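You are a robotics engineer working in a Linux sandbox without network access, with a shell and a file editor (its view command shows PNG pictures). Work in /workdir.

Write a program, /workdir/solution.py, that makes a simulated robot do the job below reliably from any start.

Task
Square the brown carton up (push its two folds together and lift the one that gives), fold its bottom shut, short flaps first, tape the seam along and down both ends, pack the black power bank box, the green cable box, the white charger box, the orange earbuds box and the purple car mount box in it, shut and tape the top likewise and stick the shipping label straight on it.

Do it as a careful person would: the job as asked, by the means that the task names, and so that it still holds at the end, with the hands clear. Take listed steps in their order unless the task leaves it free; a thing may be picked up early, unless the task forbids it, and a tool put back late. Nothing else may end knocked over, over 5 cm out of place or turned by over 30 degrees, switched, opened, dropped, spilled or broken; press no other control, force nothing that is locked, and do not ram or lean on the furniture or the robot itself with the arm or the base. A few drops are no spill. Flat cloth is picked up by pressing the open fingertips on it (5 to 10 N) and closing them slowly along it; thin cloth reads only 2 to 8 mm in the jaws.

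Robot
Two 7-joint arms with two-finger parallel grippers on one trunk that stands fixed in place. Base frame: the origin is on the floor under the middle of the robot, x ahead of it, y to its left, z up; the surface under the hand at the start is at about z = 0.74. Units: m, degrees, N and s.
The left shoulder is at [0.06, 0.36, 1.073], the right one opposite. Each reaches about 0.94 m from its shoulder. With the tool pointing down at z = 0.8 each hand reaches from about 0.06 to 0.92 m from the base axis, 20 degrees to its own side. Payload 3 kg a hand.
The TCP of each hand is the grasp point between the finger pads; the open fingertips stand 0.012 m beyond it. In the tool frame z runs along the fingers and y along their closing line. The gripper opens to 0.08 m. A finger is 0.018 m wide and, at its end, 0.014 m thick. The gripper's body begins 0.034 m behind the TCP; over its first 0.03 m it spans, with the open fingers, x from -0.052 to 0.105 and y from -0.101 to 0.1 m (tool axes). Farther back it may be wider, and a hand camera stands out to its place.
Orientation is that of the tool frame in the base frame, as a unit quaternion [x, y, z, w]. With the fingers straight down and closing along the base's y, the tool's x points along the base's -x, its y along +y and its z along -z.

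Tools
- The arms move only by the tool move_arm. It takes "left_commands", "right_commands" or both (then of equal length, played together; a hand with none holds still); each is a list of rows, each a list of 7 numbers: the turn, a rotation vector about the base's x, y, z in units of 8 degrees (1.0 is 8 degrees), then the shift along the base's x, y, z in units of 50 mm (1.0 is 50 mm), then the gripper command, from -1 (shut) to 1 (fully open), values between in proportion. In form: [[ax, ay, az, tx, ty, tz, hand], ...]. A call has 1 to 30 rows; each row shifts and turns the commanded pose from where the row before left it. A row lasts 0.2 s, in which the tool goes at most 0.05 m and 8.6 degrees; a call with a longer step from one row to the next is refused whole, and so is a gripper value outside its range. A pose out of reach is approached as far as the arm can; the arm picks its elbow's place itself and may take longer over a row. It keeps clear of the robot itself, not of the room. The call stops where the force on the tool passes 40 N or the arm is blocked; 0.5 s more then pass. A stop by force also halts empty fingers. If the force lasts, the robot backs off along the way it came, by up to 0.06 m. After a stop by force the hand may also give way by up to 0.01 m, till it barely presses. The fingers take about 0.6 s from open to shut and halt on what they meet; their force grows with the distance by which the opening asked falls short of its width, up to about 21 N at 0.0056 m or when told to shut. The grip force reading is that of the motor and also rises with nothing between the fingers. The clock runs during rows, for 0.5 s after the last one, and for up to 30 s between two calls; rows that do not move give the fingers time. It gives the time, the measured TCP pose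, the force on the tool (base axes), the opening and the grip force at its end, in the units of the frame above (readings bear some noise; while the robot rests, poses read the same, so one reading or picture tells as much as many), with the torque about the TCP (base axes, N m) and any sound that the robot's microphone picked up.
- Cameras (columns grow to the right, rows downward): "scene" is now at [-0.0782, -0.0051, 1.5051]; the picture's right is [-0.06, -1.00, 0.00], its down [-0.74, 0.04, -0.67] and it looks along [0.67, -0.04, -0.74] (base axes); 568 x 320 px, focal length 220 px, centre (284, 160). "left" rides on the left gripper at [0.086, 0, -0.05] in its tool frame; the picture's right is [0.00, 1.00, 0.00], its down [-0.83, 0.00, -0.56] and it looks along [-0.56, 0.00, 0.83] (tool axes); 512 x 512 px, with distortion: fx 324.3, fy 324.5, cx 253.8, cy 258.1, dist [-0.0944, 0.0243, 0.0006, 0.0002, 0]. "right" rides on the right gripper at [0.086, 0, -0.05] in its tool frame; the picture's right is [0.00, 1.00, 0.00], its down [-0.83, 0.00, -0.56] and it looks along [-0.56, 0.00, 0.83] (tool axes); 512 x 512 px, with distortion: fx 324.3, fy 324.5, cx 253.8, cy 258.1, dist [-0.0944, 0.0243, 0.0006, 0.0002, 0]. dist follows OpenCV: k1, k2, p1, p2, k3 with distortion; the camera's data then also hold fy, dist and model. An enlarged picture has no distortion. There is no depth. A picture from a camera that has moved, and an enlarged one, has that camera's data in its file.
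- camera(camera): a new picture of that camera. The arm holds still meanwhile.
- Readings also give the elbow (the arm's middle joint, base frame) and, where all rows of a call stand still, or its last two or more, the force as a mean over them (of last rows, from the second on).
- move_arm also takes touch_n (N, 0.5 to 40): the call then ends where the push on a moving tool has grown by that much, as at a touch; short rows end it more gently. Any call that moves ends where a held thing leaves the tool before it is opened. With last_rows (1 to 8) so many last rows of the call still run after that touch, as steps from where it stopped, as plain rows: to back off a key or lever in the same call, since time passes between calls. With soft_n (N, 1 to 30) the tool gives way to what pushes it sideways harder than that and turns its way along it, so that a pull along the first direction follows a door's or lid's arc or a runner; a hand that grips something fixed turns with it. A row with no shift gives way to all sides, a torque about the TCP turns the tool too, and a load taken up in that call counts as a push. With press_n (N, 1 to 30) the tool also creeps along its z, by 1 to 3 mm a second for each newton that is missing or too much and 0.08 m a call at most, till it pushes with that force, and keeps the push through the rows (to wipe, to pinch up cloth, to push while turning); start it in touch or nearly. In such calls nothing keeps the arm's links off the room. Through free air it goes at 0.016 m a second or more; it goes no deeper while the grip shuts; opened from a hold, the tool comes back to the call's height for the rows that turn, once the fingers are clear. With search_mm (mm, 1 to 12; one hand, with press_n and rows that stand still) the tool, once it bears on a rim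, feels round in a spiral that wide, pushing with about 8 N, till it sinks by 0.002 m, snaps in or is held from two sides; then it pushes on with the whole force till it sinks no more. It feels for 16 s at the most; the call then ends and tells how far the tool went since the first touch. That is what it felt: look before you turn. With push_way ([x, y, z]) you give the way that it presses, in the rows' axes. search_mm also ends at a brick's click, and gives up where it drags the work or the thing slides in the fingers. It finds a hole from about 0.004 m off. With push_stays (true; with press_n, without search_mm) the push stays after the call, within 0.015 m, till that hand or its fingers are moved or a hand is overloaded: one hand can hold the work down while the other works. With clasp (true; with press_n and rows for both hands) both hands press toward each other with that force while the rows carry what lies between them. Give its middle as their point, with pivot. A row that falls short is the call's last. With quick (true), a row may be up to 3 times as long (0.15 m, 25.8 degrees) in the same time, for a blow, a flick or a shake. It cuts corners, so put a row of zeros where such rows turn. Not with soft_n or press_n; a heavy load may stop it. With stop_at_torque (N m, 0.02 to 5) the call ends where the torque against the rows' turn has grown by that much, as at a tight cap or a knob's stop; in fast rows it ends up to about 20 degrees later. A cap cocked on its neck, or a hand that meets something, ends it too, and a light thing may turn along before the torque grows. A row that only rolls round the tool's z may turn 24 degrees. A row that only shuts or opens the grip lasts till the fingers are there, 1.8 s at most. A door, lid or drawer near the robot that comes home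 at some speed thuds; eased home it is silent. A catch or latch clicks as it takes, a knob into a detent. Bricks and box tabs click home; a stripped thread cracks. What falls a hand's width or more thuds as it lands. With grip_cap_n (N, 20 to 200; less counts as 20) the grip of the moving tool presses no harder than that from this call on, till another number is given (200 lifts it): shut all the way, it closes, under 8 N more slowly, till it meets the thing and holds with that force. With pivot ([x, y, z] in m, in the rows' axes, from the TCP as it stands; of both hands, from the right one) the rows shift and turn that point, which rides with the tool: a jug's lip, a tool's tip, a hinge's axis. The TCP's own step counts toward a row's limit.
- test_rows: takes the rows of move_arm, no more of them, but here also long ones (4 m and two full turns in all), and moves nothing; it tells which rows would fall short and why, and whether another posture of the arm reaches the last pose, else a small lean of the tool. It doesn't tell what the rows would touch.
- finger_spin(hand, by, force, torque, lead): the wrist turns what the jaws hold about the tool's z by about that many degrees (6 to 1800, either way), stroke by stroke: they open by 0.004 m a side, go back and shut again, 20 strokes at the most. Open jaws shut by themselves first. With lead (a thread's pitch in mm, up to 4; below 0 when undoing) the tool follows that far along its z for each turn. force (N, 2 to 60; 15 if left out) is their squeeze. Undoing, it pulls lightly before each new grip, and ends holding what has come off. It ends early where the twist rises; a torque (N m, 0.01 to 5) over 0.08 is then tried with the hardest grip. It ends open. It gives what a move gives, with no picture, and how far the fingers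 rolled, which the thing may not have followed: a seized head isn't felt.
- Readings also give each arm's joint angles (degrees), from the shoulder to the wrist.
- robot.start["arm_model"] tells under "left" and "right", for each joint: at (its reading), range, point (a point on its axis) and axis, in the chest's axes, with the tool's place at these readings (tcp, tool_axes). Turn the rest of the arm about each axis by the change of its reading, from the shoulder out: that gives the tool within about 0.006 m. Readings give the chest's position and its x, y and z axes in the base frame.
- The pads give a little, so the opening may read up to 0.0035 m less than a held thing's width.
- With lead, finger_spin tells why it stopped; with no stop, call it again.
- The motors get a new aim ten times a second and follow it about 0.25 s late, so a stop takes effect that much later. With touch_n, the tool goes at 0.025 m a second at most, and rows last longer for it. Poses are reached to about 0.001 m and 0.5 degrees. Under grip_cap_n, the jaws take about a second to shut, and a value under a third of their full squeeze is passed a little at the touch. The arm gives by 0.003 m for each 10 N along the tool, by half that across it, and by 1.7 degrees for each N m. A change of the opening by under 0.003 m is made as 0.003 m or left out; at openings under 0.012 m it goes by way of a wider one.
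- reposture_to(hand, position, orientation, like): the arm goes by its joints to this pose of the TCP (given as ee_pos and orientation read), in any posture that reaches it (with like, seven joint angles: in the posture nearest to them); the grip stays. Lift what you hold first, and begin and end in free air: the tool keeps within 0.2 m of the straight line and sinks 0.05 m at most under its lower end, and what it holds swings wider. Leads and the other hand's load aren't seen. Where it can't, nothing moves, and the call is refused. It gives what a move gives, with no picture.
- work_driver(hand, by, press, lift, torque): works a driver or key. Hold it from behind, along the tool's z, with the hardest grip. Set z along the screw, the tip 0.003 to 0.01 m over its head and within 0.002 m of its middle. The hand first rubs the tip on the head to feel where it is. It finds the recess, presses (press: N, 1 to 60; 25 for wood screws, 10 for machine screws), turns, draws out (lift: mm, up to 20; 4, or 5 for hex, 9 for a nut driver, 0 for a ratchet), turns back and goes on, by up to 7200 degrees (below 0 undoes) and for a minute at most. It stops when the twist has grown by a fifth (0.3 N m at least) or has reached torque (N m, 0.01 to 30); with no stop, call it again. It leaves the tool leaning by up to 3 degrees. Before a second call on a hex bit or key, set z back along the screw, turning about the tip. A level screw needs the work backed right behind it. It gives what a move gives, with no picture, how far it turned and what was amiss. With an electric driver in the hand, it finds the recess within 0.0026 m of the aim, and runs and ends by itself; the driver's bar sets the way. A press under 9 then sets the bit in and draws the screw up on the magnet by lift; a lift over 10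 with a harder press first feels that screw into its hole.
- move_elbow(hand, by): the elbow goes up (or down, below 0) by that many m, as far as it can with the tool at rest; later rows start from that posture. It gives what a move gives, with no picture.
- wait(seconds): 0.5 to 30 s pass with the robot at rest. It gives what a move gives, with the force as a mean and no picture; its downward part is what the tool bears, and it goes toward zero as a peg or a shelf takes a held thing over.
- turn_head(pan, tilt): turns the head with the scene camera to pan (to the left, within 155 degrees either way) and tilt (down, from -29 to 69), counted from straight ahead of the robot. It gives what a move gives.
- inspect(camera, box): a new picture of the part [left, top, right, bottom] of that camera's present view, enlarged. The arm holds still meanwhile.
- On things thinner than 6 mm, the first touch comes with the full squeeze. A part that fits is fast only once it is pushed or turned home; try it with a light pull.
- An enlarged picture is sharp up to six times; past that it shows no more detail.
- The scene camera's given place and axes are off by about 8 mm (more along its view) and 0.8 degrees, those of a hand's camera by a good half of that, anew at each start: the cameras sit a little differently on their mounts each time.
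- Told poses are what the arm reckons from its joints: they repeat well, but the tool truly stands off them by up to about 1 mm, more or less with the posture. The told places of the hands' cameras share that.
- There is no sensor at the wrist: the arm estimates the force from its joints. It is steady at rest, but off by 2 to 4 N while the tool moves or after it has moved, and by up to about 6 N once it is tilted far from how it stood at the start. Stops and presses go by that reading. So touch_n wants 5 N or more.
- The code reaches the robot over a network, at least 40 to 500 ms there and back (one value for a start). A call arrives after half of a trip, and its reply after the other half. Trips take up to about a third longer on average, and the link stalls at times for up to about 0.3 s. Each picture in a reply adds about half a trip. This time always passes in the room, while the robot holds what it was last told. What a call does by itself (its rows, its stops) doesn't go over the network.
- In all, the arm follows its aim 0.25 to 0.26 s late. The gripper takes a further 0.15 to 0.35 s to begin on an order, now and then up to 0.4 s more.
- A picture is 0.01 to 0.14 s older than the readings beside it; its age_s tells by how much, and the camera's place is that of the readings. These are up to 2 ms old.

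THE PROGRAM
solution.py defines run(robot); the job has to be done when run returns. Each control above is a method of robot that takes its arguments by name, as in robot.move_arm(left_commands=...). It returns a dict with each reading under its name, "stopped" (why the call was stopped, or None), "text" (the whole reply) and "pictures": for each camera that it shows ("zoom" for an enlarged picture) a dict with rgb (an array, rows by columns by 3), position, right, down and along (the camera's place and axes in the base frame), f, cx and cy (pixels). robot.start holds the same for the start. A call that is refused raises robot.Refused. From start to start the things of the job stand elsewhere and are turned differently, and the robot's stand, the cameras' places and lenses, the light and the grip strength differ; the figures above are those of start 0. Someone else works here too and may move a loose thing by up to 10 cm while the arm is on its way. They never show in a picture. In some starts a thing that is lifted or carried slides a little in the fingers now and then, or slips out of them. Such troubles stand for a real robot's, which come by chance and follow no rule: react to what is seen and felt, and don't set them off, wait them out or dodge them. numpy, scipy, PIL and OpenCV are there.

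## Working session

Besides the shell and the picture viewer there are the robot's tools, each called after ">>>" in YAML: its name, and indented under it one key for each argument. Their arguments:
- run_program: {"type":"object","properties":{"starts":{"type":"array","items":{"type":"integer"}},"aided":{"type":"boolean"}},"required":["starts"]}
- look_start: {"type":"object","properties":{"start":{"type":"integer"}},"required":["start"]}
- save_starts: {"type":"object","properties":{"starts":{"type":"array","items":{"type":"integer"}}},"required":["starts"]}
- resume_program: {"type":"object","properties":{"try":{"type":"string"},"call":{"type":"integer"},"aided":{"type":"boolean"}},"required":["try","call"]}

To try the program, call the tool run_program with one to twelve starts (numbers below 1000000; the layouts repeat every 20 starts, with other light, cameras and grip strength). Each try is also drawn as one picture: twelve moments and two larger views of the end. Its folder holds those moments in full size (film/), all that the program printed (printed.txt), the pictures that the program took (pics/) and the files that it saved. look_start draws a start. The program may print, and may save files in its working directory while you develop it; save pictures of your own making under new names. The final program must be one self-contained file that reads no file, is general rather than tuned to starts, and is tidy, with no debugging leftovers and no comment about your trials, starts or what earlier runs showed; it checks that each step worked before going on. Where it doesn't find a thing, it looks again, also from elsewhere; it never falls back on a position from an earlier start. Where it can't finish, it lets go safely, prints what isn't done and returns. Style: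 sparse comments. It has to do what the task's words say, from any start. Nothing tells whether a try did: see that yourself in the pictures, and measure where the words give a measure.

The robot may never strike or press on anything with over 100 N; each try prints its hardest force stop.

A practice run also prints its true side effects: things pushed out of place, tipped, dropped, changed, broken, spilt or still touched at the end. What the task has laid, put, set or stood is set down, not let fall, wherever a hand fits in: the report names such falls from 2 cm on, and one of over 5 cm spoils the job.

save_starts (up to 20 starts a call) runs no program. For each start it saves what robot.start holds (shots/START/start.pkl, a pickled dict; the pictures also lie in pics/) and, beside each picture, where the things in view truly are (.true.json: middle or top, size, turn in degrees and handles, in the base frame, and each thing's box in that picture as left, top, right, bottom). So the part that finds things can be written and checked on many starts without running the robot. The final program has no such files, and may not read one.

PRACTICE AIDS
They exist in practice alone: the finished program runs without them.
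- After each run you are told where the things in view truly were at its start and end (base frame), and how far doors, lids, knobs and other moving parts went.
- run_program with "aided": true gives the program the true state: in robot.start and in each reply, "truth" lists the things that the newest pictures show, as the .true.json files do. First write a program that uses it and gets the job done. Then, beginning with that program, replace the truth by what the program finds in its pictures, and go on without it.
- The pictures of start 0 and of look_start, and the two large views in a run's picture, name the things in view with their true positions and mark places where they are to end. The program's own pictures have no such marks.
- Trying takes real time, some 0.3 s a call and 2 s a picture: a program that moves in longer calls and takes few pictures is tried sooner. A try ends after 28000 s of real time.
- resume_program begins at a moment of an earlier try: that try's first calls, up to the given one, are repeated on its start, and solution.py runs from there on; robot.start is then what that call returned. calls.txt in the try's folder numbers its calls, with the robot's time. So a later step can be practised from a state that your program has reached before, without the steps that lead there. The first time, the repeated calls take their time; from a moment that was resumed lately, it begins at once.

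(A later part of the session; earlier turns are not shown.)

```bash
cd /workdir; ls; ls dev; wc -l dev/*.py solution.py
```

```text
dev
old
pics
runs
shots
solution.py
start0
tmp
__pycache__
aided.py
base0.py
core.py
data.py
job.py
job_old.py
lg
mont.py
orth.py
p1_core.py
p2_vision.py
p3_job.py
sheet.py
vis0.py
   237 dev/aided.py
    28 dev/base0.py
   241 dev/core.py
    30 dev/data.py
   463 dev/job.py
   106 dev/job_old.py
    19 dev/mont.py
    22 dev/orth.py
   240 dev/p1_core.py
   302 dev/p2_vision.py
   417 dev/p3_job.py
    14 dev/sheet.py
    23 dev/vis0.py
    82 solution.py
  2224 total
```

```bash
cd /workdir; cat dev/p1_core.py
```

```text
"""Squares up a flat carton, tapes its bottom, packs five boxes, tapes its top and labels it."""
from functools import lru_cache
from itertools import combinations, product

import cv2
import numpy as np
from scipy.optimize import least_squares
from scipy.spatial.transform import Rotation

HANDS = ('left', 'right')
SIDES = (1, -1)
X, Y, Z = np.eye(3)
inv, norm = np.linalg.inv, np.linalg.norm


class Stuck(Exception):
    """A step did not work."""


def sind(degrees):
    return np.sin(np.radians(degrees))


def cosd(degrees):
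    return np.cos(np.radians(degrees))


def unit(v):
    v = np.asarray(v, float)
    return v / norm(v, axis=-1, keepdims=True)


def turn(axis, degrees):
    return Rotation.from_rotvec(unit(axis) * np.radians(degrees)).as_matrix()


def rotvec(R):
    return Rotation.from_matrix(R).as_rotvec(degrees=True)


def pose(p=(0, 0, 0), R=np.eye(3)):
    T = np.eye(4)
    T[:3, :3], T[:3, 3] = R, p
    return T


def flat(x, y, z, yaw):
    return pose([x, y, z], turn(Z, yaw))


def yaw_of(T):
    return np.degrees(np.arctan2(T[1, 0], T[0, 0]))


def aim(z, x):
    """Tool axes with the fingers along z and the camera's side toward x."""
    z = unit(z)
    x = unit(x - z * np.dot(x, z))
    return np.column_stack([x, np.cross(z, x), z])


def at(T, p):
    return np.asarray(p, float) @ T[:3, :3].T + T[:3, 3]


def shifted(T, d):
    return pose(T[:3, 3] + d, T[:3, :3])


def raised(T, z):
    return shifted(T, max(0, z - T[2, 3]) * Z)


def about(point, axis, degrees):
    R = turn(axis, degrees)
    return pose(point - R @ point, R)


def between(A, B, t):
    R = Rotation.from_rotvec(t * rotvec(B[:3, :3] @ A[:3, :3].T), degrees=True).as_matrix()
    return pose(A[:3, 3] + t * (B[:3, 3] - A[:3, 3]), R @ A[:3, :3])


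def apart(A, B):
    """Distance and angle between two poses."""
    return norm(A[:3, 3] - B[:3, 3]), norm(rotvec(A[:3, :3] @ B[:3, :3].T))


DOWN = aim(-Z, -X)
TIP = pose(-0.012 * Z)  # the TCP as seen from the fingertips


class Arm:
    """Kinematics of one arm."""
    REST = np.array([0, 15, 15, 120, 20, 65, -45.])
    WEIGHT = np.array([1, 0.3, 1.5, 0.2, 0.35, 0.5, 0.1])

    def __init__(self, model, chest):
        self.zero, self.range = np.array(model['at']), np.array(model['range'])
        self.points = at(chest, model['point'])
        self.axes = unit(model['axis']) @ chest[:3, :3].T
        self.tool = chest @ pose(model['tcp'], Rotation.from_matrix(np.array(model['tool_axes']).T).as_matrix())

    def chain(self, q):
        T, points, axes = np.eye(4), [], []
        for p, a, d in zip(self.points, self.axes, q - self.zero):
            points.append(at(T, p))
            axes.append(T[:3, :3] @ a)
            T = T @ about(p, a, d)
        return T @ self.tool, np.array(points), np.array(axes)

    def solve(self, goal, seed):
        q = np.array(seed, float)
        for _ in range(60):
            T, points, axes = self.chain(q)
            miss = np.r_[goal[:3, 3] - T[:3, 3], 0.2 * np.radians(rotvec(goal[:3, :3] @ T[:3, :3].T))]
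            J = np.vstack([np.cross(axes, T[:3, 3] - points).T, 0.2 * axes.T])
            free = np.linalg.svd(J)[2][-1]
            step = J.T @ np.linalg.solve(J @ J.T + 2e-4 * np.eye(6), miss)
            step += 0.5 * free * (free @ (self.WEIGHT * np.radians(self.REST - q)))
            q = np.clip(q + np.degrees(step) * min(1, 0.4 / np.abs(step).max()), *(self.range + [3, -3]).T)
            if np.abs(step).max() < 2e-3:
                break
        return q, norm(miss)

    def posture(self, goal):
        tries = [self.solve(goal, [0, 20, 20, 120, bend, 65, roll]) for bend in (10, 70) for roll in (-150, -45, 60)]
        return min(tries, key=lambda t: 1e7 * max(t[1] - 0.002, 0) + self.WEIGHT @ (t[0] - self.REST) ** 2)[0]


class Rig:
    """Leads both hands by poses instead of rows."""

    def __init__(self, robot):
        self.robot, self.now = robot, robot.start
        chest = pose(self.now['chest position'], np.array(self.now['chest axes']).T)
        self.arms = {h: Arm(self.now['arm_model'][h], chest) for h in HANDS}
        self.cmd, self.idle, self.heard = {}, {}, ''
        self.opening = {h: 0.08 for h in HANDS}
        self.settle(*HANDS)

    def call(self, name, **arguments):
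        try:
            reply = getattr(self.robot, name)(**arguments)
        except self.robot.Refused as why:
            raise Stuck(f'{name} was refused ({why})')
        if 'left_ee_pos' in reply:
            self.now = reply
        return reply

    def tcp(self, h):
        return pose(self.now[h + '_ee_pos'], Rotation.from_quat(self.now[h + '_orientation']).as_matrix())

    def joints(self, h):
        return np.array(self.now[h + '_joint angles'])

    def gap(self, h):
        return self.now[h + '_finger_gap']

    def load(self, h):
        """The force on a hand, counted from its last rest in free air."""
        return np.array(self.now[h + '_contact_force']) - self.idle[h]

    def settle(self, *hands):
        for h in hands:
            self.cmd[h], self.idle[h] = self.tcp(h), np.array(self.now[h + '_contact_force'])

    def move(self, left=None, right=None, speed=0.22, spin=38, grip=None, rest=0, free=False, **options):
        """Plays a pose or a list of poses for each hand; free says that they end in free air."""
        ways = {h: w if isinstance(w, list) else [w] for h, w in zip(HANDS, (left, right)) if w is not None}
        self.opening.update(grip or {})
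        for h in grip or {}:
            ways.setdefault(h, [self.cmd[h]])
        rows, last = {h: [] for h in ways}, {h: self.cmd[h] for h in ways}
        for i in range(max(map(len, ways.values()))):
            goal = {h: w[min(i, len(w) - 1)] for h, w in ways.items()}
            n = int(np.ceil(max(max(d / speed, a / spin, 0.01) for d, a in (apart(goal[h], last[h]) for h in ways)) / 0.2 - 1e-6))
            for h in ways:
                step = np.r_[rotvec(goal[h][:3, :3] @ last[h][:3, :3].T) / 8, (goal[h] - last[h])[:3, 3] / 0.05]
                rows[h] += [(step / n).tolist()] * n
            last = goal
        rows = {h: [row + [self.opening[h] / 0.04 - 1] for row in rows[h] + [[0.0] * 6] * max(rest, free)] for h in ways}
        self.heard = ''
        for k in range(0, max(map(len, rows.values())), 30):
            reply = self.call('move_arm', **{h + '_commands': rows[h][k:k + 30] for h in ways}, **options)
            self.heard += f"{reply.get('heard') or ''} "
            trouble = reply['stopped'] or next((reply[key] for key in reply if 'out of reach' in key), None)
            if trouble:
                self.cmd.update({h: self.tcp(h) for h in ways})
                raise Stuck(trouble)
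        self.cmd.update(last)
        if free:
            self.settle(*ways)

    def one(self, h, way, **options):
        self.move(**{h: way}, **options)

    def pairs(self, make, *way, **options):
        self.move(*[[make(s, *w) for w in way] for s in SIDES], **options)

    def grip(self, rest=0, **openings):
        self.move(grip=openings, rest=rest)

    def swing(self, h, goal, over):
        """Poses up to a height, across while the wrist turns as its joints would, and down to the goal."""
        arm, a, b = self.arms[h], raised(self.cmd[h], over), raised(goal, over)
        q0, q1 = self.joints(h), arm.posture(goal)
        across = [pose(between(a, b, t)[:3, 3], arm.chain(q0 + t * (q1 - q0))[0][:3, :3]) for t in np.arange(1, 6) / 6]
        return [a, *across, b, goal]

    def go(self, left=None, right=None, over=0, **options):
        self.move(*[None if T is None else self.swing(h, T, over) for h, T in zip(HANDS, (left, right))], free=True, **options)

    def repose(self, h, T, like):
        q = self.arms[h].solve(T, like)[0]
        self.call('reposture_to', hand=h, position=T[:3, 3].tolist(), like=q.tolist(),
                  orientation=Rotation.from_matrix(T[:3, :3]).as_quat().tolist())
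        self.settle(h)

    def park(self, *hands):
        """Takes empty hands up and out to their sides, and the arms back to their plain posture."""
        homes = {h: pose([0.42, s * 0.38, 1.13], DOWN) for h, s in zip(HANDS, SIDES) if h in hands}
        try:
            self.go(**homes, over=1.06, speed=0.24)
        except Stuck:
            self.move(**{h: raised(self.cmd[h], 1.12) for h in hands}, free=True)
        for h, T in homes.items():
            plain = self.arms[h].posture(T)
            if np.abs(self.joints(h) - plain).max() > 15:
                self.repose(h, T, plain)

    def bear(self, h, T, way, force, most=0.009):
        """Goes to T and on along way till the hand presses with about that force."""
        self.one(h, T, speed=0.05, rest=2)
        gone = 0
        while (lack := force + self.load(h) @ way) > 2:
            if gone >= most:
                raise Stuck(f'the {h} hand finds nothing to press on')
            gone += min(lack / 2800, 0.003)
            self.one(h, shifted(T, gone * way), speed=0.03, rest=2)
```

```bash
cd /workdir; sed -n 1,420p dev/p3_job.py
```

```text
from p2_vision import *

SKEW = -10  # the carton's turn while it is folded, packed and taped at its far end
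PITCH = 27  # the lean of the hand that packs
# for each box: the hand's roll when it lets go, and the height of what it is laid on
STOWAGE = {'black power bank box': (22, 0), 'green cable box': (-18, 0.008), 'white charger box': (0, -0.003),
           'orange earbuds box': (22, 0.03), 'purple car mount box': (0, 0.03)}


class Job(Eyes):
    """K is the carton's frame: at the middle of its upper rim, x along the seam."""

    def local(self, T, d):
        return shifted(T, self.K[:3, :3] @ d)

    def squeeze(self, across):
        return (self.load('left') - self.load('right')) @ across / 2

    # ---- squaring up

    def centre_blank(self):
        def press(s, C, z):
            return C @ pose([0, -0.075 + s * 0.12, z + 0.0235 - 0.0015 * s], aim(-Z, s * Y))

        goal = flat(self.edge + 0.13, self.side + 0.045, TABLE, 0)
        self.go(*[press(s, self.blank, 0.1) for s in SIDES], over=0.95, grip=dict(left=0.04, right=0.04))
        for _ in range(4):
            self.see_blank()
            C = self.blank
            distance, angle = apart(C, goal)
            if distance < 0.012 and angle < 3:
                return
            self.pairs(press, (C, 0.1), (C, 0.012), speed=0.15, free=True)
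            self.pairs(press, (C, -0.003), speed=0.04, rest=2)
            self.pairs(press, *[(between(C, goal, t), -0.003) for t in (0.25, 0.5, 0.75, 1)], speed=0.06, rest=1)
            self.pairs(press, (goal, 0.1), free=True)
            self.blank = goal
        raise Stuck('the flat carton does not slide to a free place')

    def open_blank(self):
        C, tight = self.blank, -0.001

        def folds(s, opened, rolled, slid=0, out=0, up=0):
            """A finger's side on one of the two folds, while the tube opens and rolls over its right fold."""
            if s > 0:
                p = [0, 0.218 * cosd(rolled), 0.218 * sind(rolled) + 0.004]
                tilt, deep = max(0, opened - rolled - 37), 0.0095
            else:
                p = [0, -0.149 * cosd(opened - rolled), 0.149 * sind(opened - rolled) + 0.003]
                tilt = np.interp(opened, [10, 30], [-6, 0]) + max(0, rolled - 35)
                deep = np.interp(opened, [14, 45], [0.0115, 0.006])
            p = np.add(p, [-0.01, -0.108 + 0.127 * slid + s * (out + tight * (opened < 65)), up])
            return C @ pose(p, turn(X, -s * tilt) @ aim(-Z, s * Y)) @ pose([0.009, 0, -deep])

        self.pairs(folds, (0, 0, 0, 0.01, 0.07), (0, 0, 0, 0.01, 0.012), speed=0.15, free=True)
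        self.pairs(folds, (0, 0, 0, 0.01), (0, 0), speed=0.03, rest=2)
        while (lack := 8.5 - self.squeeze(C[:3, 1])) > 1.2 and tight > -0.006:
            tight -= min(lack / 2700, 0.002)
            self.pairs(folds, (0, 0), speed=0.03, rest=2)
        self.pairs(folds, (8, 8), (14, 11), (22, 13), speed=0.04, rest=2)
        if self.squeeze(C[:3, 1]) < 5:
            raise Stuck('the fingers slid off the folds')
        self.pairs(folds, (30, 15), (38, 17), (45, 19), (53, 22), (60, 24), (70, 27), (80, 30), (90, 34), (98, 38, 0.1),
                   (106, 43, 0.2), (114, 48, 0.3), (122, 53, 0.4), (130, 57, 0.5), (134, 60, 0.5), speed=0.065, rest=20)
        self.pairs(folds, (125, 63, 0.6), (115, 67, 0.7), (105, 71, 0.85), (96, 74, 1), (88, 76, 1), speed=0.07, rest=1)
        self.move(shifted(self.cmd['left'], 0.05 * Y), shifted(self.cmd['right'], -0.03 * Y), speed=0.04)
        self.move(shifted(self.cmd['left'], [0, 0.04, 0.02]), shifted(self.cmd['right'], [0, -0.01, 0.14]), free=True)
        self.see_tube(C @ pose([0, -0.061, END]))

    def clasp(self, s, frame, grasp, out):
        """A hand whose fingertips meet a long wall."""
        x, z, roll, pitch = grasp
        return frame @ pose([x, s * (SIDE + out), z], turn(Y, roll) @ turn(X, s * pitch) @ aim(-s * Y, Z)) @ TIP

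    def tumble(self, begin, end, grasp, reach, lift):
        """Clasps the carton and turns it a quarter round its short axis, top away from the robot."""
        def way(t):
            T = between(begin, end, t)
            T[2, 3] = TABLE + reach[0] * cosd(90 * t) + reach[1] * sind(90 * t) + lift
            return T @ pose(R=turn(Y, 90 * t))

        self.pairs(self.clasp, (begin, grasp, 0.022), speed=0.1, free=True)
        self.pairs(self.clasp, (begin, grasp, 0.004), speed=0.05)
        for out in (-0.005, -0.007, -0.009):
            self.pairs(self.clasp, (begin, grasp, out), speed=0.02, rest=2)
            if self.squeeze(begin[:3, 1]) > 6:
                break
        else:
            raise Stuck('the carton is not between the hands')
        final = end @ pose(R=turn(Y, 90))
        self.pairs(self.clasp, *[(way(t), grasp, out) for t in np.linspace(0, 1, 13)], speed=0.1, rest=1)
        self.pairs(self.clasp, (final, grasp, out), speed=0.03, rest=2)
        self.pairs(self.clasp, (final, grasp, 0.035), speed=0.04, free=True)

    def stand_up(self):
        begin, grasp = self.tube, (-0.005, 0.045, -90, 0)
        near = [self.clasp(1, begin, grasp, 0.11), self.clasp(-1, begin, grasp, 0.03)]
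        self.move(*[[shifted(T, 0.05 * Z), T] for T in near], grip=dict(left=0.06, right=0.06))
        end = flat(self.edge + 0.12, self.lane, TABLE + 0.127, SKEW)
        self.tumble(begin, end, grasp, (END, 0.127), 0.015)
        self.K, self.flaps = end @ pose(0.05 * Z), [0, 0, 0, 0]
        self.see_carton()

    # ---- folding

    def fold_shorts(self):
        def hand(s, x, z):
            lean = about(np.array([-s * (x - 0.047), 0, z]), Y, -7 if s > 0 else 2)
            return self.K @ lean @ pose([-s * x, 0, z], aim(-Z, s * Y)) @ TIP

        self.go(*[hand(s, 0.142, 0.103) for s in SIDES], over=self.K[2, 3] + 0.143, grip=dict(left=0, right=0))
        self.pairs(hand, (0.142, 0.06), (0.131, 0.06), speed=0.1)
        for gap in (0.03, 0.055, 0.08):
            self.grip(left=gap, right=gap)
        self.pairs(hand, (0.121, 0.044), (0.116, 0.029), (0.116, 0.009), (0.12, 0.001), (0.127, -0.004), (0.127, -0.018),
                   speed=0.06, rest=12)
        self.pairs(hand, (0.127, 0.1))
        self.move(*[self.local(self.cmd[h], [0, s * 0.17, 0.02]) for h, s in zip(HANDS, SIDES)], free=True)
        self.flaps[2:] = 64, 64
        self.see_carton()
        if min(self.flaps[2:]) < 45:
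            raise Stuck('a short flap stays up')

    def fold_longs(self):
        def tips(z):
            return self.K @ pose([0, 0.04, z], aim(-Z, Y)) @ TIP

        def right(a, lift=0, r=0.0725):
            off = np.interp(a, [35, 50, 60, 70, 80, 90], [0, 0.002, 0.0036, 0.006, 0.007, 0.003])
            tilt = np.interp(a, [0, 35, 50, 60, 70, 80, 90], [12, 34, 38, 42, 45, 48, 50])
            p = [0.085, r * sind(a) - off * cosd(a) - HINGE, r * cosd(a) + off * sind(a) + lift]
            return self.K @ pose(p, aim([0, sind(tilt), -cosd(tilt)], -Y)) @ TIP

        def left(a, lift=0):
            r = np.interp(a, [50, 90], [0.0725, 0.077])
            return self.K @ pose([-0.07, HINGE - r * sind(a), r * cosd(a) + lift], DOWN) @ TIP

        rest = self.flaps[1] - 1
        self.move([self.local(tips(0.12), 0.13 * Y), tips(0.1)], [self.local(right(rest, 0.05), -0.1 * Y), right(rest, 0.03)],
                  grip=dict(left=0.08, right=0), free=True)
        self.move([tips(0.04), tips(-0.007)], speed=0.08, rest=2)
        self.move(right=[right(a) for a in np.linspace(rest, 35, 9)], speed=0.04, rest=1)
        self.move([tips(0.01), self.local(tips(0.1), [-0.04, 0.003, 0]), self.local(tips(0.1), [-0.06, 0.12, 0.01])])
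        self.move(right=[right(a) for a in range(40, 91, 5)] + [right(90, r=0.066)], speed=0.05, rest=1)
        self.go(self.local(left(self.flaps[0], 0.035), 0.1 * Y), grip=dict(left=0))
        self.move(left(self.flaps[0], 0.035), free=True)
        self.flaps[1:] = 90, 90, 90
        self.see_carton()
        rest = self.flaps[0]
        self.move([left(rest, 0.015)] + [left(a) for a in np.linspace(rest, 84, 13)] + [left(90, 0.002)], speed=0.045, rest=1)
        self.grip(left=0.02, rest=2)
        self.cmd['left'] = self.tcp('left')
        self.bear('left', left(90, 0.001), -Z, 10)
        self.move(right=[self.local(self.cmd['right'], d) for d in ([0, -0.02, 0.03], [0, -0.15, 0.09])], speed=0.15, free=True)
        self.flaps[0] = 90
        self.see_carton()
        if min(self.flaps) < 80:
            raise Stuck('a long flap stays up')

    # ---- taping

    def in_hand(self, droop=None):
        """The TCP in the gun's frame."""
        return pose(self.held, turn(Y, -(self.droop if droop is None else droop)) @ DOWN)

    def gun(self, x, z, lean, twist=0, frame=None, droop=None):
        """The TCP for a roller at x, z, a handle that leans toward +x, and a gun that has twisted so far in the jaws."""
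        R = np.column_stack([-Z, X, -Y]) @ turn(Z, -lean)
        G = (self.K if frame is None else frame) @ pose([x, 0, z], R) @ pose(-ROLLER)
        return G @ about(self.held, Z, -twist) @ self.in_hand(droop)

    def take_gun(self):
        def grasp(roll):
            return self.G @ pose(self.held, turn(X, roll) @ self.in_hand()[:3, :3])

        self.park('right')
        self.held, self.droop = np.array([-0.033, -0.0165, 0.006]), -9
        self.go(right=shifted(grasp(-10), 0.1 * Z), over=self.K[2, 3] + 0.1, grip=dict(right=0.055))
        self.see_gun()
        self.move(right=[shifted(grasp(-10), 0.08 * Z), grasp(-10)], speed=0.1)
        self.move(grip=dict(right=0), rest=5, grip_cap_n=22)
        self.move(right=shifted(grasp(0), 0.1 * Z), speed=0.06, rest=1)
        if abs(self.gap('right') - 0.022) > 0.004:
            raise Stuck('the tape gun is not in the hand')
        self.move(right=shifted(grasp(0), 0.24 * Z))
        spot = flat(np.clip(self.G[0, 3], 0.52, 0.6), self.G[1, 3] - 0.02, TABLE, -45)

        def stand(z, droop):
            return self.gun(0, 0, -10, frame=spot @ pose(z * Z, turn(X, -22)), droop=droop)

        self.go(right=stand(0.08, 0))
        self.see_held_gun()
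        for _ in range(3):
            if self.droop < -5:
                break
            # the gun sags in the jaws: stand it on its roller and turn the hand back
            self.move(right=stand(0.032, self.droop), speed=0.1, free=True)
            self.bear('right', stand(0.018, self.droop), -Z, 8)
            pressed = self.cmd['right'] @ inv(stand(0, self.droop))
            self.move(right=pressed @ stand(0, -8), spin=25, rest=2)
            self.move(right=stand(0.06, -8), speed=0.06, free=True)
            self.droop = -9
            self.see_held_gun()
        self.move(right=stand(self.K[2, 3] - TABLE + 0.06, self.droop))
        self.move(right=self.gun(0.16, 0.05, 15), free=True)
        self.see_held_gun()

    def track(self, *marks, speed=0.035):
        """Leads the roller through marks: x and z on the carton, its normal there, lean, twist and clearance."""
        way = []
        for mark in marks:
            a, b = self.mark, np.r_[mark, [0] * (6 - len(mark))]
            n = int(max(abs(b - a)[2] / 15, abs(b - a)[3] / 5)) + 1
            for x, z, normal, lean, twist, clear in np.linspace(a, b, n + 1)[1:]:
                way.append(self.gun(x + (0.01 + clear) * sind(normal), z + (0.01 + clear) * cosd(normal), lean, twist))
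            self.mark = b
        self.move(right=way, speed=speed, spin=26, rest=2)
        return self.heard

    def twist(self):
        return max(0, self.gap('right') - self.slack) / 0.00031

    def tape_far_end(self):
        self.mark = np.array([END, -0.058, 90, 45, 0, 0.016])
        self.move(right=[self.gun(0.15, 0.02, 45), self.gun(END + 0.026, -0.058, 45)], speed=0.1, free=True)
        self.slack = self.gap('right')
        for twist in np.arange(2, 9):
            self.track((END, -0.058, 90, 45, twist))
            if self.twist() > 1:
                break
        self.track((END, -0.04, 90, 45, twist + 1.5))
        self.track((END, TOP, 90, 40, twist + 4))
        self.track((END, TOP, 90, 35, twist + 4, 0.002), (END, TOP, 30, 25, 2, 0.012), (END - 0.007, TOP, 0, 25, 0, 0.014))

    def tape_first_stretch(self):
        self.settle('right')
        self.see_held_gun()
        twist = self.twist()
        self.track((END - 0.007, TOP, 0, 25, twist, 0.012), (END - 0.007, TOP, 0, 25, twist, -0.002))
        self.track((END - 0.025, TOP, 0, 25, -2, -0.001))
        self.track((0.03, TOP, 0, 22, -3.5))
        self.track((0.03, TOP, 0, 22, -3.5, 0.004), (0.036, TOP, 0, 20, 0, 0.012))

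    def side_press(self, z):
        return self.K @ pose([0, 0.06, z + 0.005], aim([0, -sind(25), -cosd(25)], Y)) @ TIP

    def make_room(self):
        """Slides the half-taped carton away from the trunk and moves the left hand off the seam."""
        hold = self.K @ pose([-0.07, 0, 0], DOWN) @ TIP
        self.move(shifted(hold, 0.014 * Z), speed=0.06)
        self.move(grip=dict(left=0.06), rest=2, free=True)
        self.bear('left', hold, -Z, 12)
        goal = flat(min(0.62, self.edge + 0.275), min(0.07, self.side + 0.07), self.K[2, 3], 0)
        way = [between(self.K, goal, t) @ inv(self.K) for t in (0.33, 0.67, 1)]
        self.move(*[[T @ self.cmd[h] for T in way] for h in HANDS], speed=0.06, rest=2)
        self.K = goal
        self.move([shifted(self.cmd['left'], 0.04 * Z), self.local(self.cmd['left'], [0, 0.13, 0.04])])
        self.go(self.local(self.side_press(0.04), [-0.03, 0.07, 0]), grip=dict(left=0.07))
        self.see_carton()
        self.move(self.side_press(0.015), speed=0.12, free=True)
        self.bear('left', self.side_press(0), -Z, 14)
        self.settle('right')
        self.see_held_gun()

    def tape_near_end(self):
        self.track((0.05, TOP, 0, 22, 0, 0.012), (0.05, TOP, 0, 22, -2.5))
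        self.track((-0.095, TOP, 0, 25, -4))
        self.track((-END, TOP, 0, 22, -4.3), (-END, TOP, -45, 8, -5.3), (-END, TOP, -90, -8, -6.3))
        self.track((-END, -0.005, -90, -22, -7), (-END, -0.012, -90, -38, -7.7))
        self.track((-END, -0.022, -90, -60, -8.7), (-END, -0.032, -90, -66, -9.7))
        self.track((-END, -0.06, -90, -62, -12))
        for lean in (-52, -47, -43, -39, -35):
            if 'snap' in self.track((-END, -0.06, -90, lean, -12)):
                break
        self.move(right=[self.gun(-0.15, -0.055, -40, -6), self.gun(-0.15, 0.04, -35, -6)], speed=0.1, free=True)
        self.move([self.side_press(0.04), self.local(self.side_press(0.12), 0.1 * Y)], free=True)

    def return_gun(self):
        G = shifted(self.gun_home, 0.02 * Y)
        spot = G @ self.in_hand(3)
        self.move(right=self.local(self.cmd['right'], [0.1, -0.15, 0.03]))
        self.go(right=shifted(spot, 0.12 * Z), over=self.K[2, 3] + 0.13)
        self.move(right=shifted(spot, 0.07 * Z), speed=0.1)
        self.move(right=spot, speed=0.04, rest=3)
        self.grip(right=0.05, rest=3)
        self.move(right=shifted(spot, 0.12 * Z), speed=0.1, free=True)
        self.G = G
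        self.see_gun()
        self.park(*HANDS)
        self.see_carton()

    # ---- packing

    def flip(self):
        begin, grasp = self.K @ pose(-0.05 * Z), (-0.06, 0.008, -20, 0)
        self.go(*[self.clasp(s, begin, grasp, 0.05) for s in SIDES], over=1.0, grip=dict(left=0.06, right=0.06))
        middle = flat(self.edge + 0.2, self.lane, TABLE + END, 0)
        self.tumble(begin, middle, grasp, (0.127, END), 0.012)
        self.pairs(self.clasp, *[(middle, (-0.06 * t, 0.06 - 0.01 * t, 70 - 160 * t, 8 * t), 0.035) for t in np.linspace(0, 1, 5)])
        end = flat(self.edge + 0.105, self.lane, TABLE + 0.0525, SKEW)
        self.tumble(middle, end, (-0.06, 0.05, -90, 8), (END, 0.0525), 0.012)
        self.move(*[self.local(self.cmd[h], [0, s * 0.03, 0.15]) for h, s in zip(HANDS, SIDES)], free=True)
        self.K, self.flaps = end @ pose(0.0505 * Z), [0, 0, 0, 0]
        self.see_carton()

    def splay(self):
        def hand(s, a, lift=0):
            r, tilt = 0.062, np.interp(a, [-18, 0, 40], [17, 10, 0])
            p = [0, s * (0.068 + r * sind(a) - 0.002 * cosd(a)), r * cosd(a) + 0.002 * sind(a) + lift]
            return self.K @ pose(p, turn(X, -s * tilt) @ aim(-Z, s * Y)) @ TIP

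        self.go(*[hand(s, -18, 0.045) for s in SIDES], over=0.98, grip=dict(left=0.06, right=0.06))
        self.pairs(hand, (-18,), speed=0.1)
        self.pairs(hand, *[(a,) for a in range(-10, 71, 10)], speed=0.05, rest=5)
        self.pairs(hand, (35, 0.01), (30, 0.07), speed=0.1)
        self.park(*HANDS)
        self.flaps[:2] = -34, -34
        self.see_carton()
        if max(self.flaps[:2]) > -24:
            raise Stuck('a long flap stays in the way')

    def in_carton(self, roll, z):
        return self.K @ pose([0.064 * sind(roll), 0.018, z - 0.095], turn(Y, -roll) @ turn(X, PITCH) @ aim(-Z, Y))

    def pack(self, name):
        (width, _, height), (roll, level) = BOXES[name], STOWAGE[name]
        far = 1 if self.boxes[name][0, 3] > 0.6 else -1
        hold = pose(0.002 * Z, turn(Y, -far * PITCH) @ aim(-Z, far * X))
        self.go(shifted(self.boxes[name] @ hold, 0.07 * Z), over=0.985, grip=dict(left=0.08))
        self.see_box(name)
        grasp = self.boxes[name] @ hold
        self.move([shifted(grasp, 0.06 * Z), grasp], speed=0.1)
        self.grip(left=0, rest=2)
        self.move(shifted(grasp, 0.03 * Z), speed=0.08)
        self.go(self.in_carton(0, 0.23), over=0.985)
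        self.see_held_box(name)
        if abs(self.gap('left') - width) > 0.006:
            raise Stuck(f'the {name} is not in the hand')
        z = level + 0.002 + (height + 0.002) * cosd(roll) + width / 2 * abs(sind(roll))
        self.move(self.in_carton(0, z + 0.04), speed=0.12)
        self.move([self.in_carton(roll * k, z + 0.04 - 0.03 * k) for k in (0.33, 0.67, 1)] + [self.in_carton(roll, z)],
                  speed=0.05, spin=25, rest=1)
        self.grip(left=0.08 if roll else width + 0.012, rest=1)
        if roll:
            # the hand's body keeps it from the end walls, so opening jaws push the box there
            top, low = max(level, 0) + height, level + 0.028 if level > 0.02 else 0.027
            self.move([self.in_carton(roll * k, top + 0.033) for k in (1, 0.5, 0)], speed=0.06, spin=25)
            self.grip(left=0)
            back = -np.sign(roll) * 10
            self.move([self.in_carton(back, top + 0.025), self.in_carton(back, low), self.in_carton(0, low)], speed=0.05)
            for gap in (0.022, 0.044, 0.066):
                self.grip(left=gap)
        self.move(self.in_carton(0, 0.23), grip=dict(left=0.05) if roll else None, speed=0.15, free=True)
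        self.see_packed(name)

    def unsplay(self):
        def hand(s, y, z):
            return self.K @ pose([0, s * y, z], aim(-Z, s * Y)) @ TIP

        self.go(*[hand(s, 0.15, 0.1) for s in SIDES], over=0.98, grip=dict(left=0.06, right=0.06))
        self.pairs(hand, (0.15, 0.048), (0.135, 0.048), speed=0.1)
        self.pairs(hand, (0.088, 0.05), (0.079, 0.05), speed=0.04, rest=5)
        self.pairs(hand, (0.12, 0.05), (0.13, 0.12), speed=0.1, free=True)
        self.flaps[:2] = -7, -7
        self.see_carton()

    # ---- labelling

    @staticmethod
    def pinch(frame, y, z, pitch):
        return frame @ pose([-0.05, y, z], aim([0, cosd(pitch), -sind(pitch)], -X))

    def take_label(self):
        self.see_label()
        L = self.label
        self.move(right=pose([0.45, -0.5, 1.1], DOWN), grip=dict(right=0.04))
        self.repose('right', self.pinch(L, -0.08, 0.12, 35), [-40, 20, 0, 120, 35, 90, -70])
        self.move(right=self.pinch(L, -0.08, 0.001, 35), free=True)
        self.see_label()
        L = self.label
        self.move(right=[self.pinch(L, -0.08, 0.001, 35), self.pinch(L, -0.031, 0.001, 35), self.pinch(L, -0.031, 0.011, 31)],
                  speed=0.04, rest=1)
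        self.grip(right=0, rest=3)
        self.move(right=self.pinch(L, -0.031, 0.06, 25), speed=0.04)
        self.move(right=self.pinch(L, -0.031, 0.14, 6), speed=0.1, rest=1)

    def stick_label(self):
        S = self.K @ pose([0, -0.03, TOP])

        def thumb(x, z):
            return S @ pose([x, 0, z], DOWN) @ TIP

        self.move(right=[self.pinch(S, -0.06, 0.11, 6), self.pinch(S, -0.031, 0.05, 6)], free=True)
        self.go(thumb(0.04, 0.11), over=0.98, grip=dict(left=0.04))
        F = S @ inv(self.see_held_label(S))
        self.move(right=[self.pinch(F, -0.031, 0.05, 6), self.pinch(F, -0.031, 0.025, 6)], speed=0.03, rest=1)
        self.move(thumb(0.04, 0.012), speed=0.1)
        self.bear('left', thumb(0.04, 0), -Z, 8)
        down = at(inv(S), self.cmd['left'][:3, 3])[2] - 0.012
        self.move(right=self.pinch(F, -0.031, 0.031, 6), grip=dict(right=0.012), speed=0.01, rest=2)
        self.move(right=self.pinch(F, -0.065, 0.031, 6), speed=0.03, rest=1)
        self.move(right=self.pinch(F, -0.17, 0.1, 10))
        for gap, stations in ((0.04, (0.046, 0.023, 0, -0.023, -0.046)), (0.012, (-0.046, -0.015, 0.015, 0.046))):
            self.move(shifted(self.cmd['left'], 0.012 * Z), speed=0.06)
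            self.grip(left=gap)
            for x in stations:
                self.move([thumb(x, 0.01), thumb(x, down)], speed=0.05, rest=2)
                self.move(thumb(x, 0.01), speed=0.06)
        self.move(thumb(0.03, 0.16), grip=dict(left=0.08), free=True)
        self.see_stuck_label(S)
        self.park(*HANDS)

    def steps(self):
        seal = [self.take_gun, self.tape_far_end, self.tape_first_stretch, self.make_room, self.tape_near_end, self.return_gun]
        return [self.survey, self.centre_blank, self.open_blank, self.stand_up, self.fold_shorts, self.fold_longs, *seal,
                self.flip, self.splay, *[lambda name=name: self.pack(name) for name in STOWAGE],
                self.fold_shorts, self.unsplay, self.fold_longs, *seal, self.take_label, self.stick_label]
```

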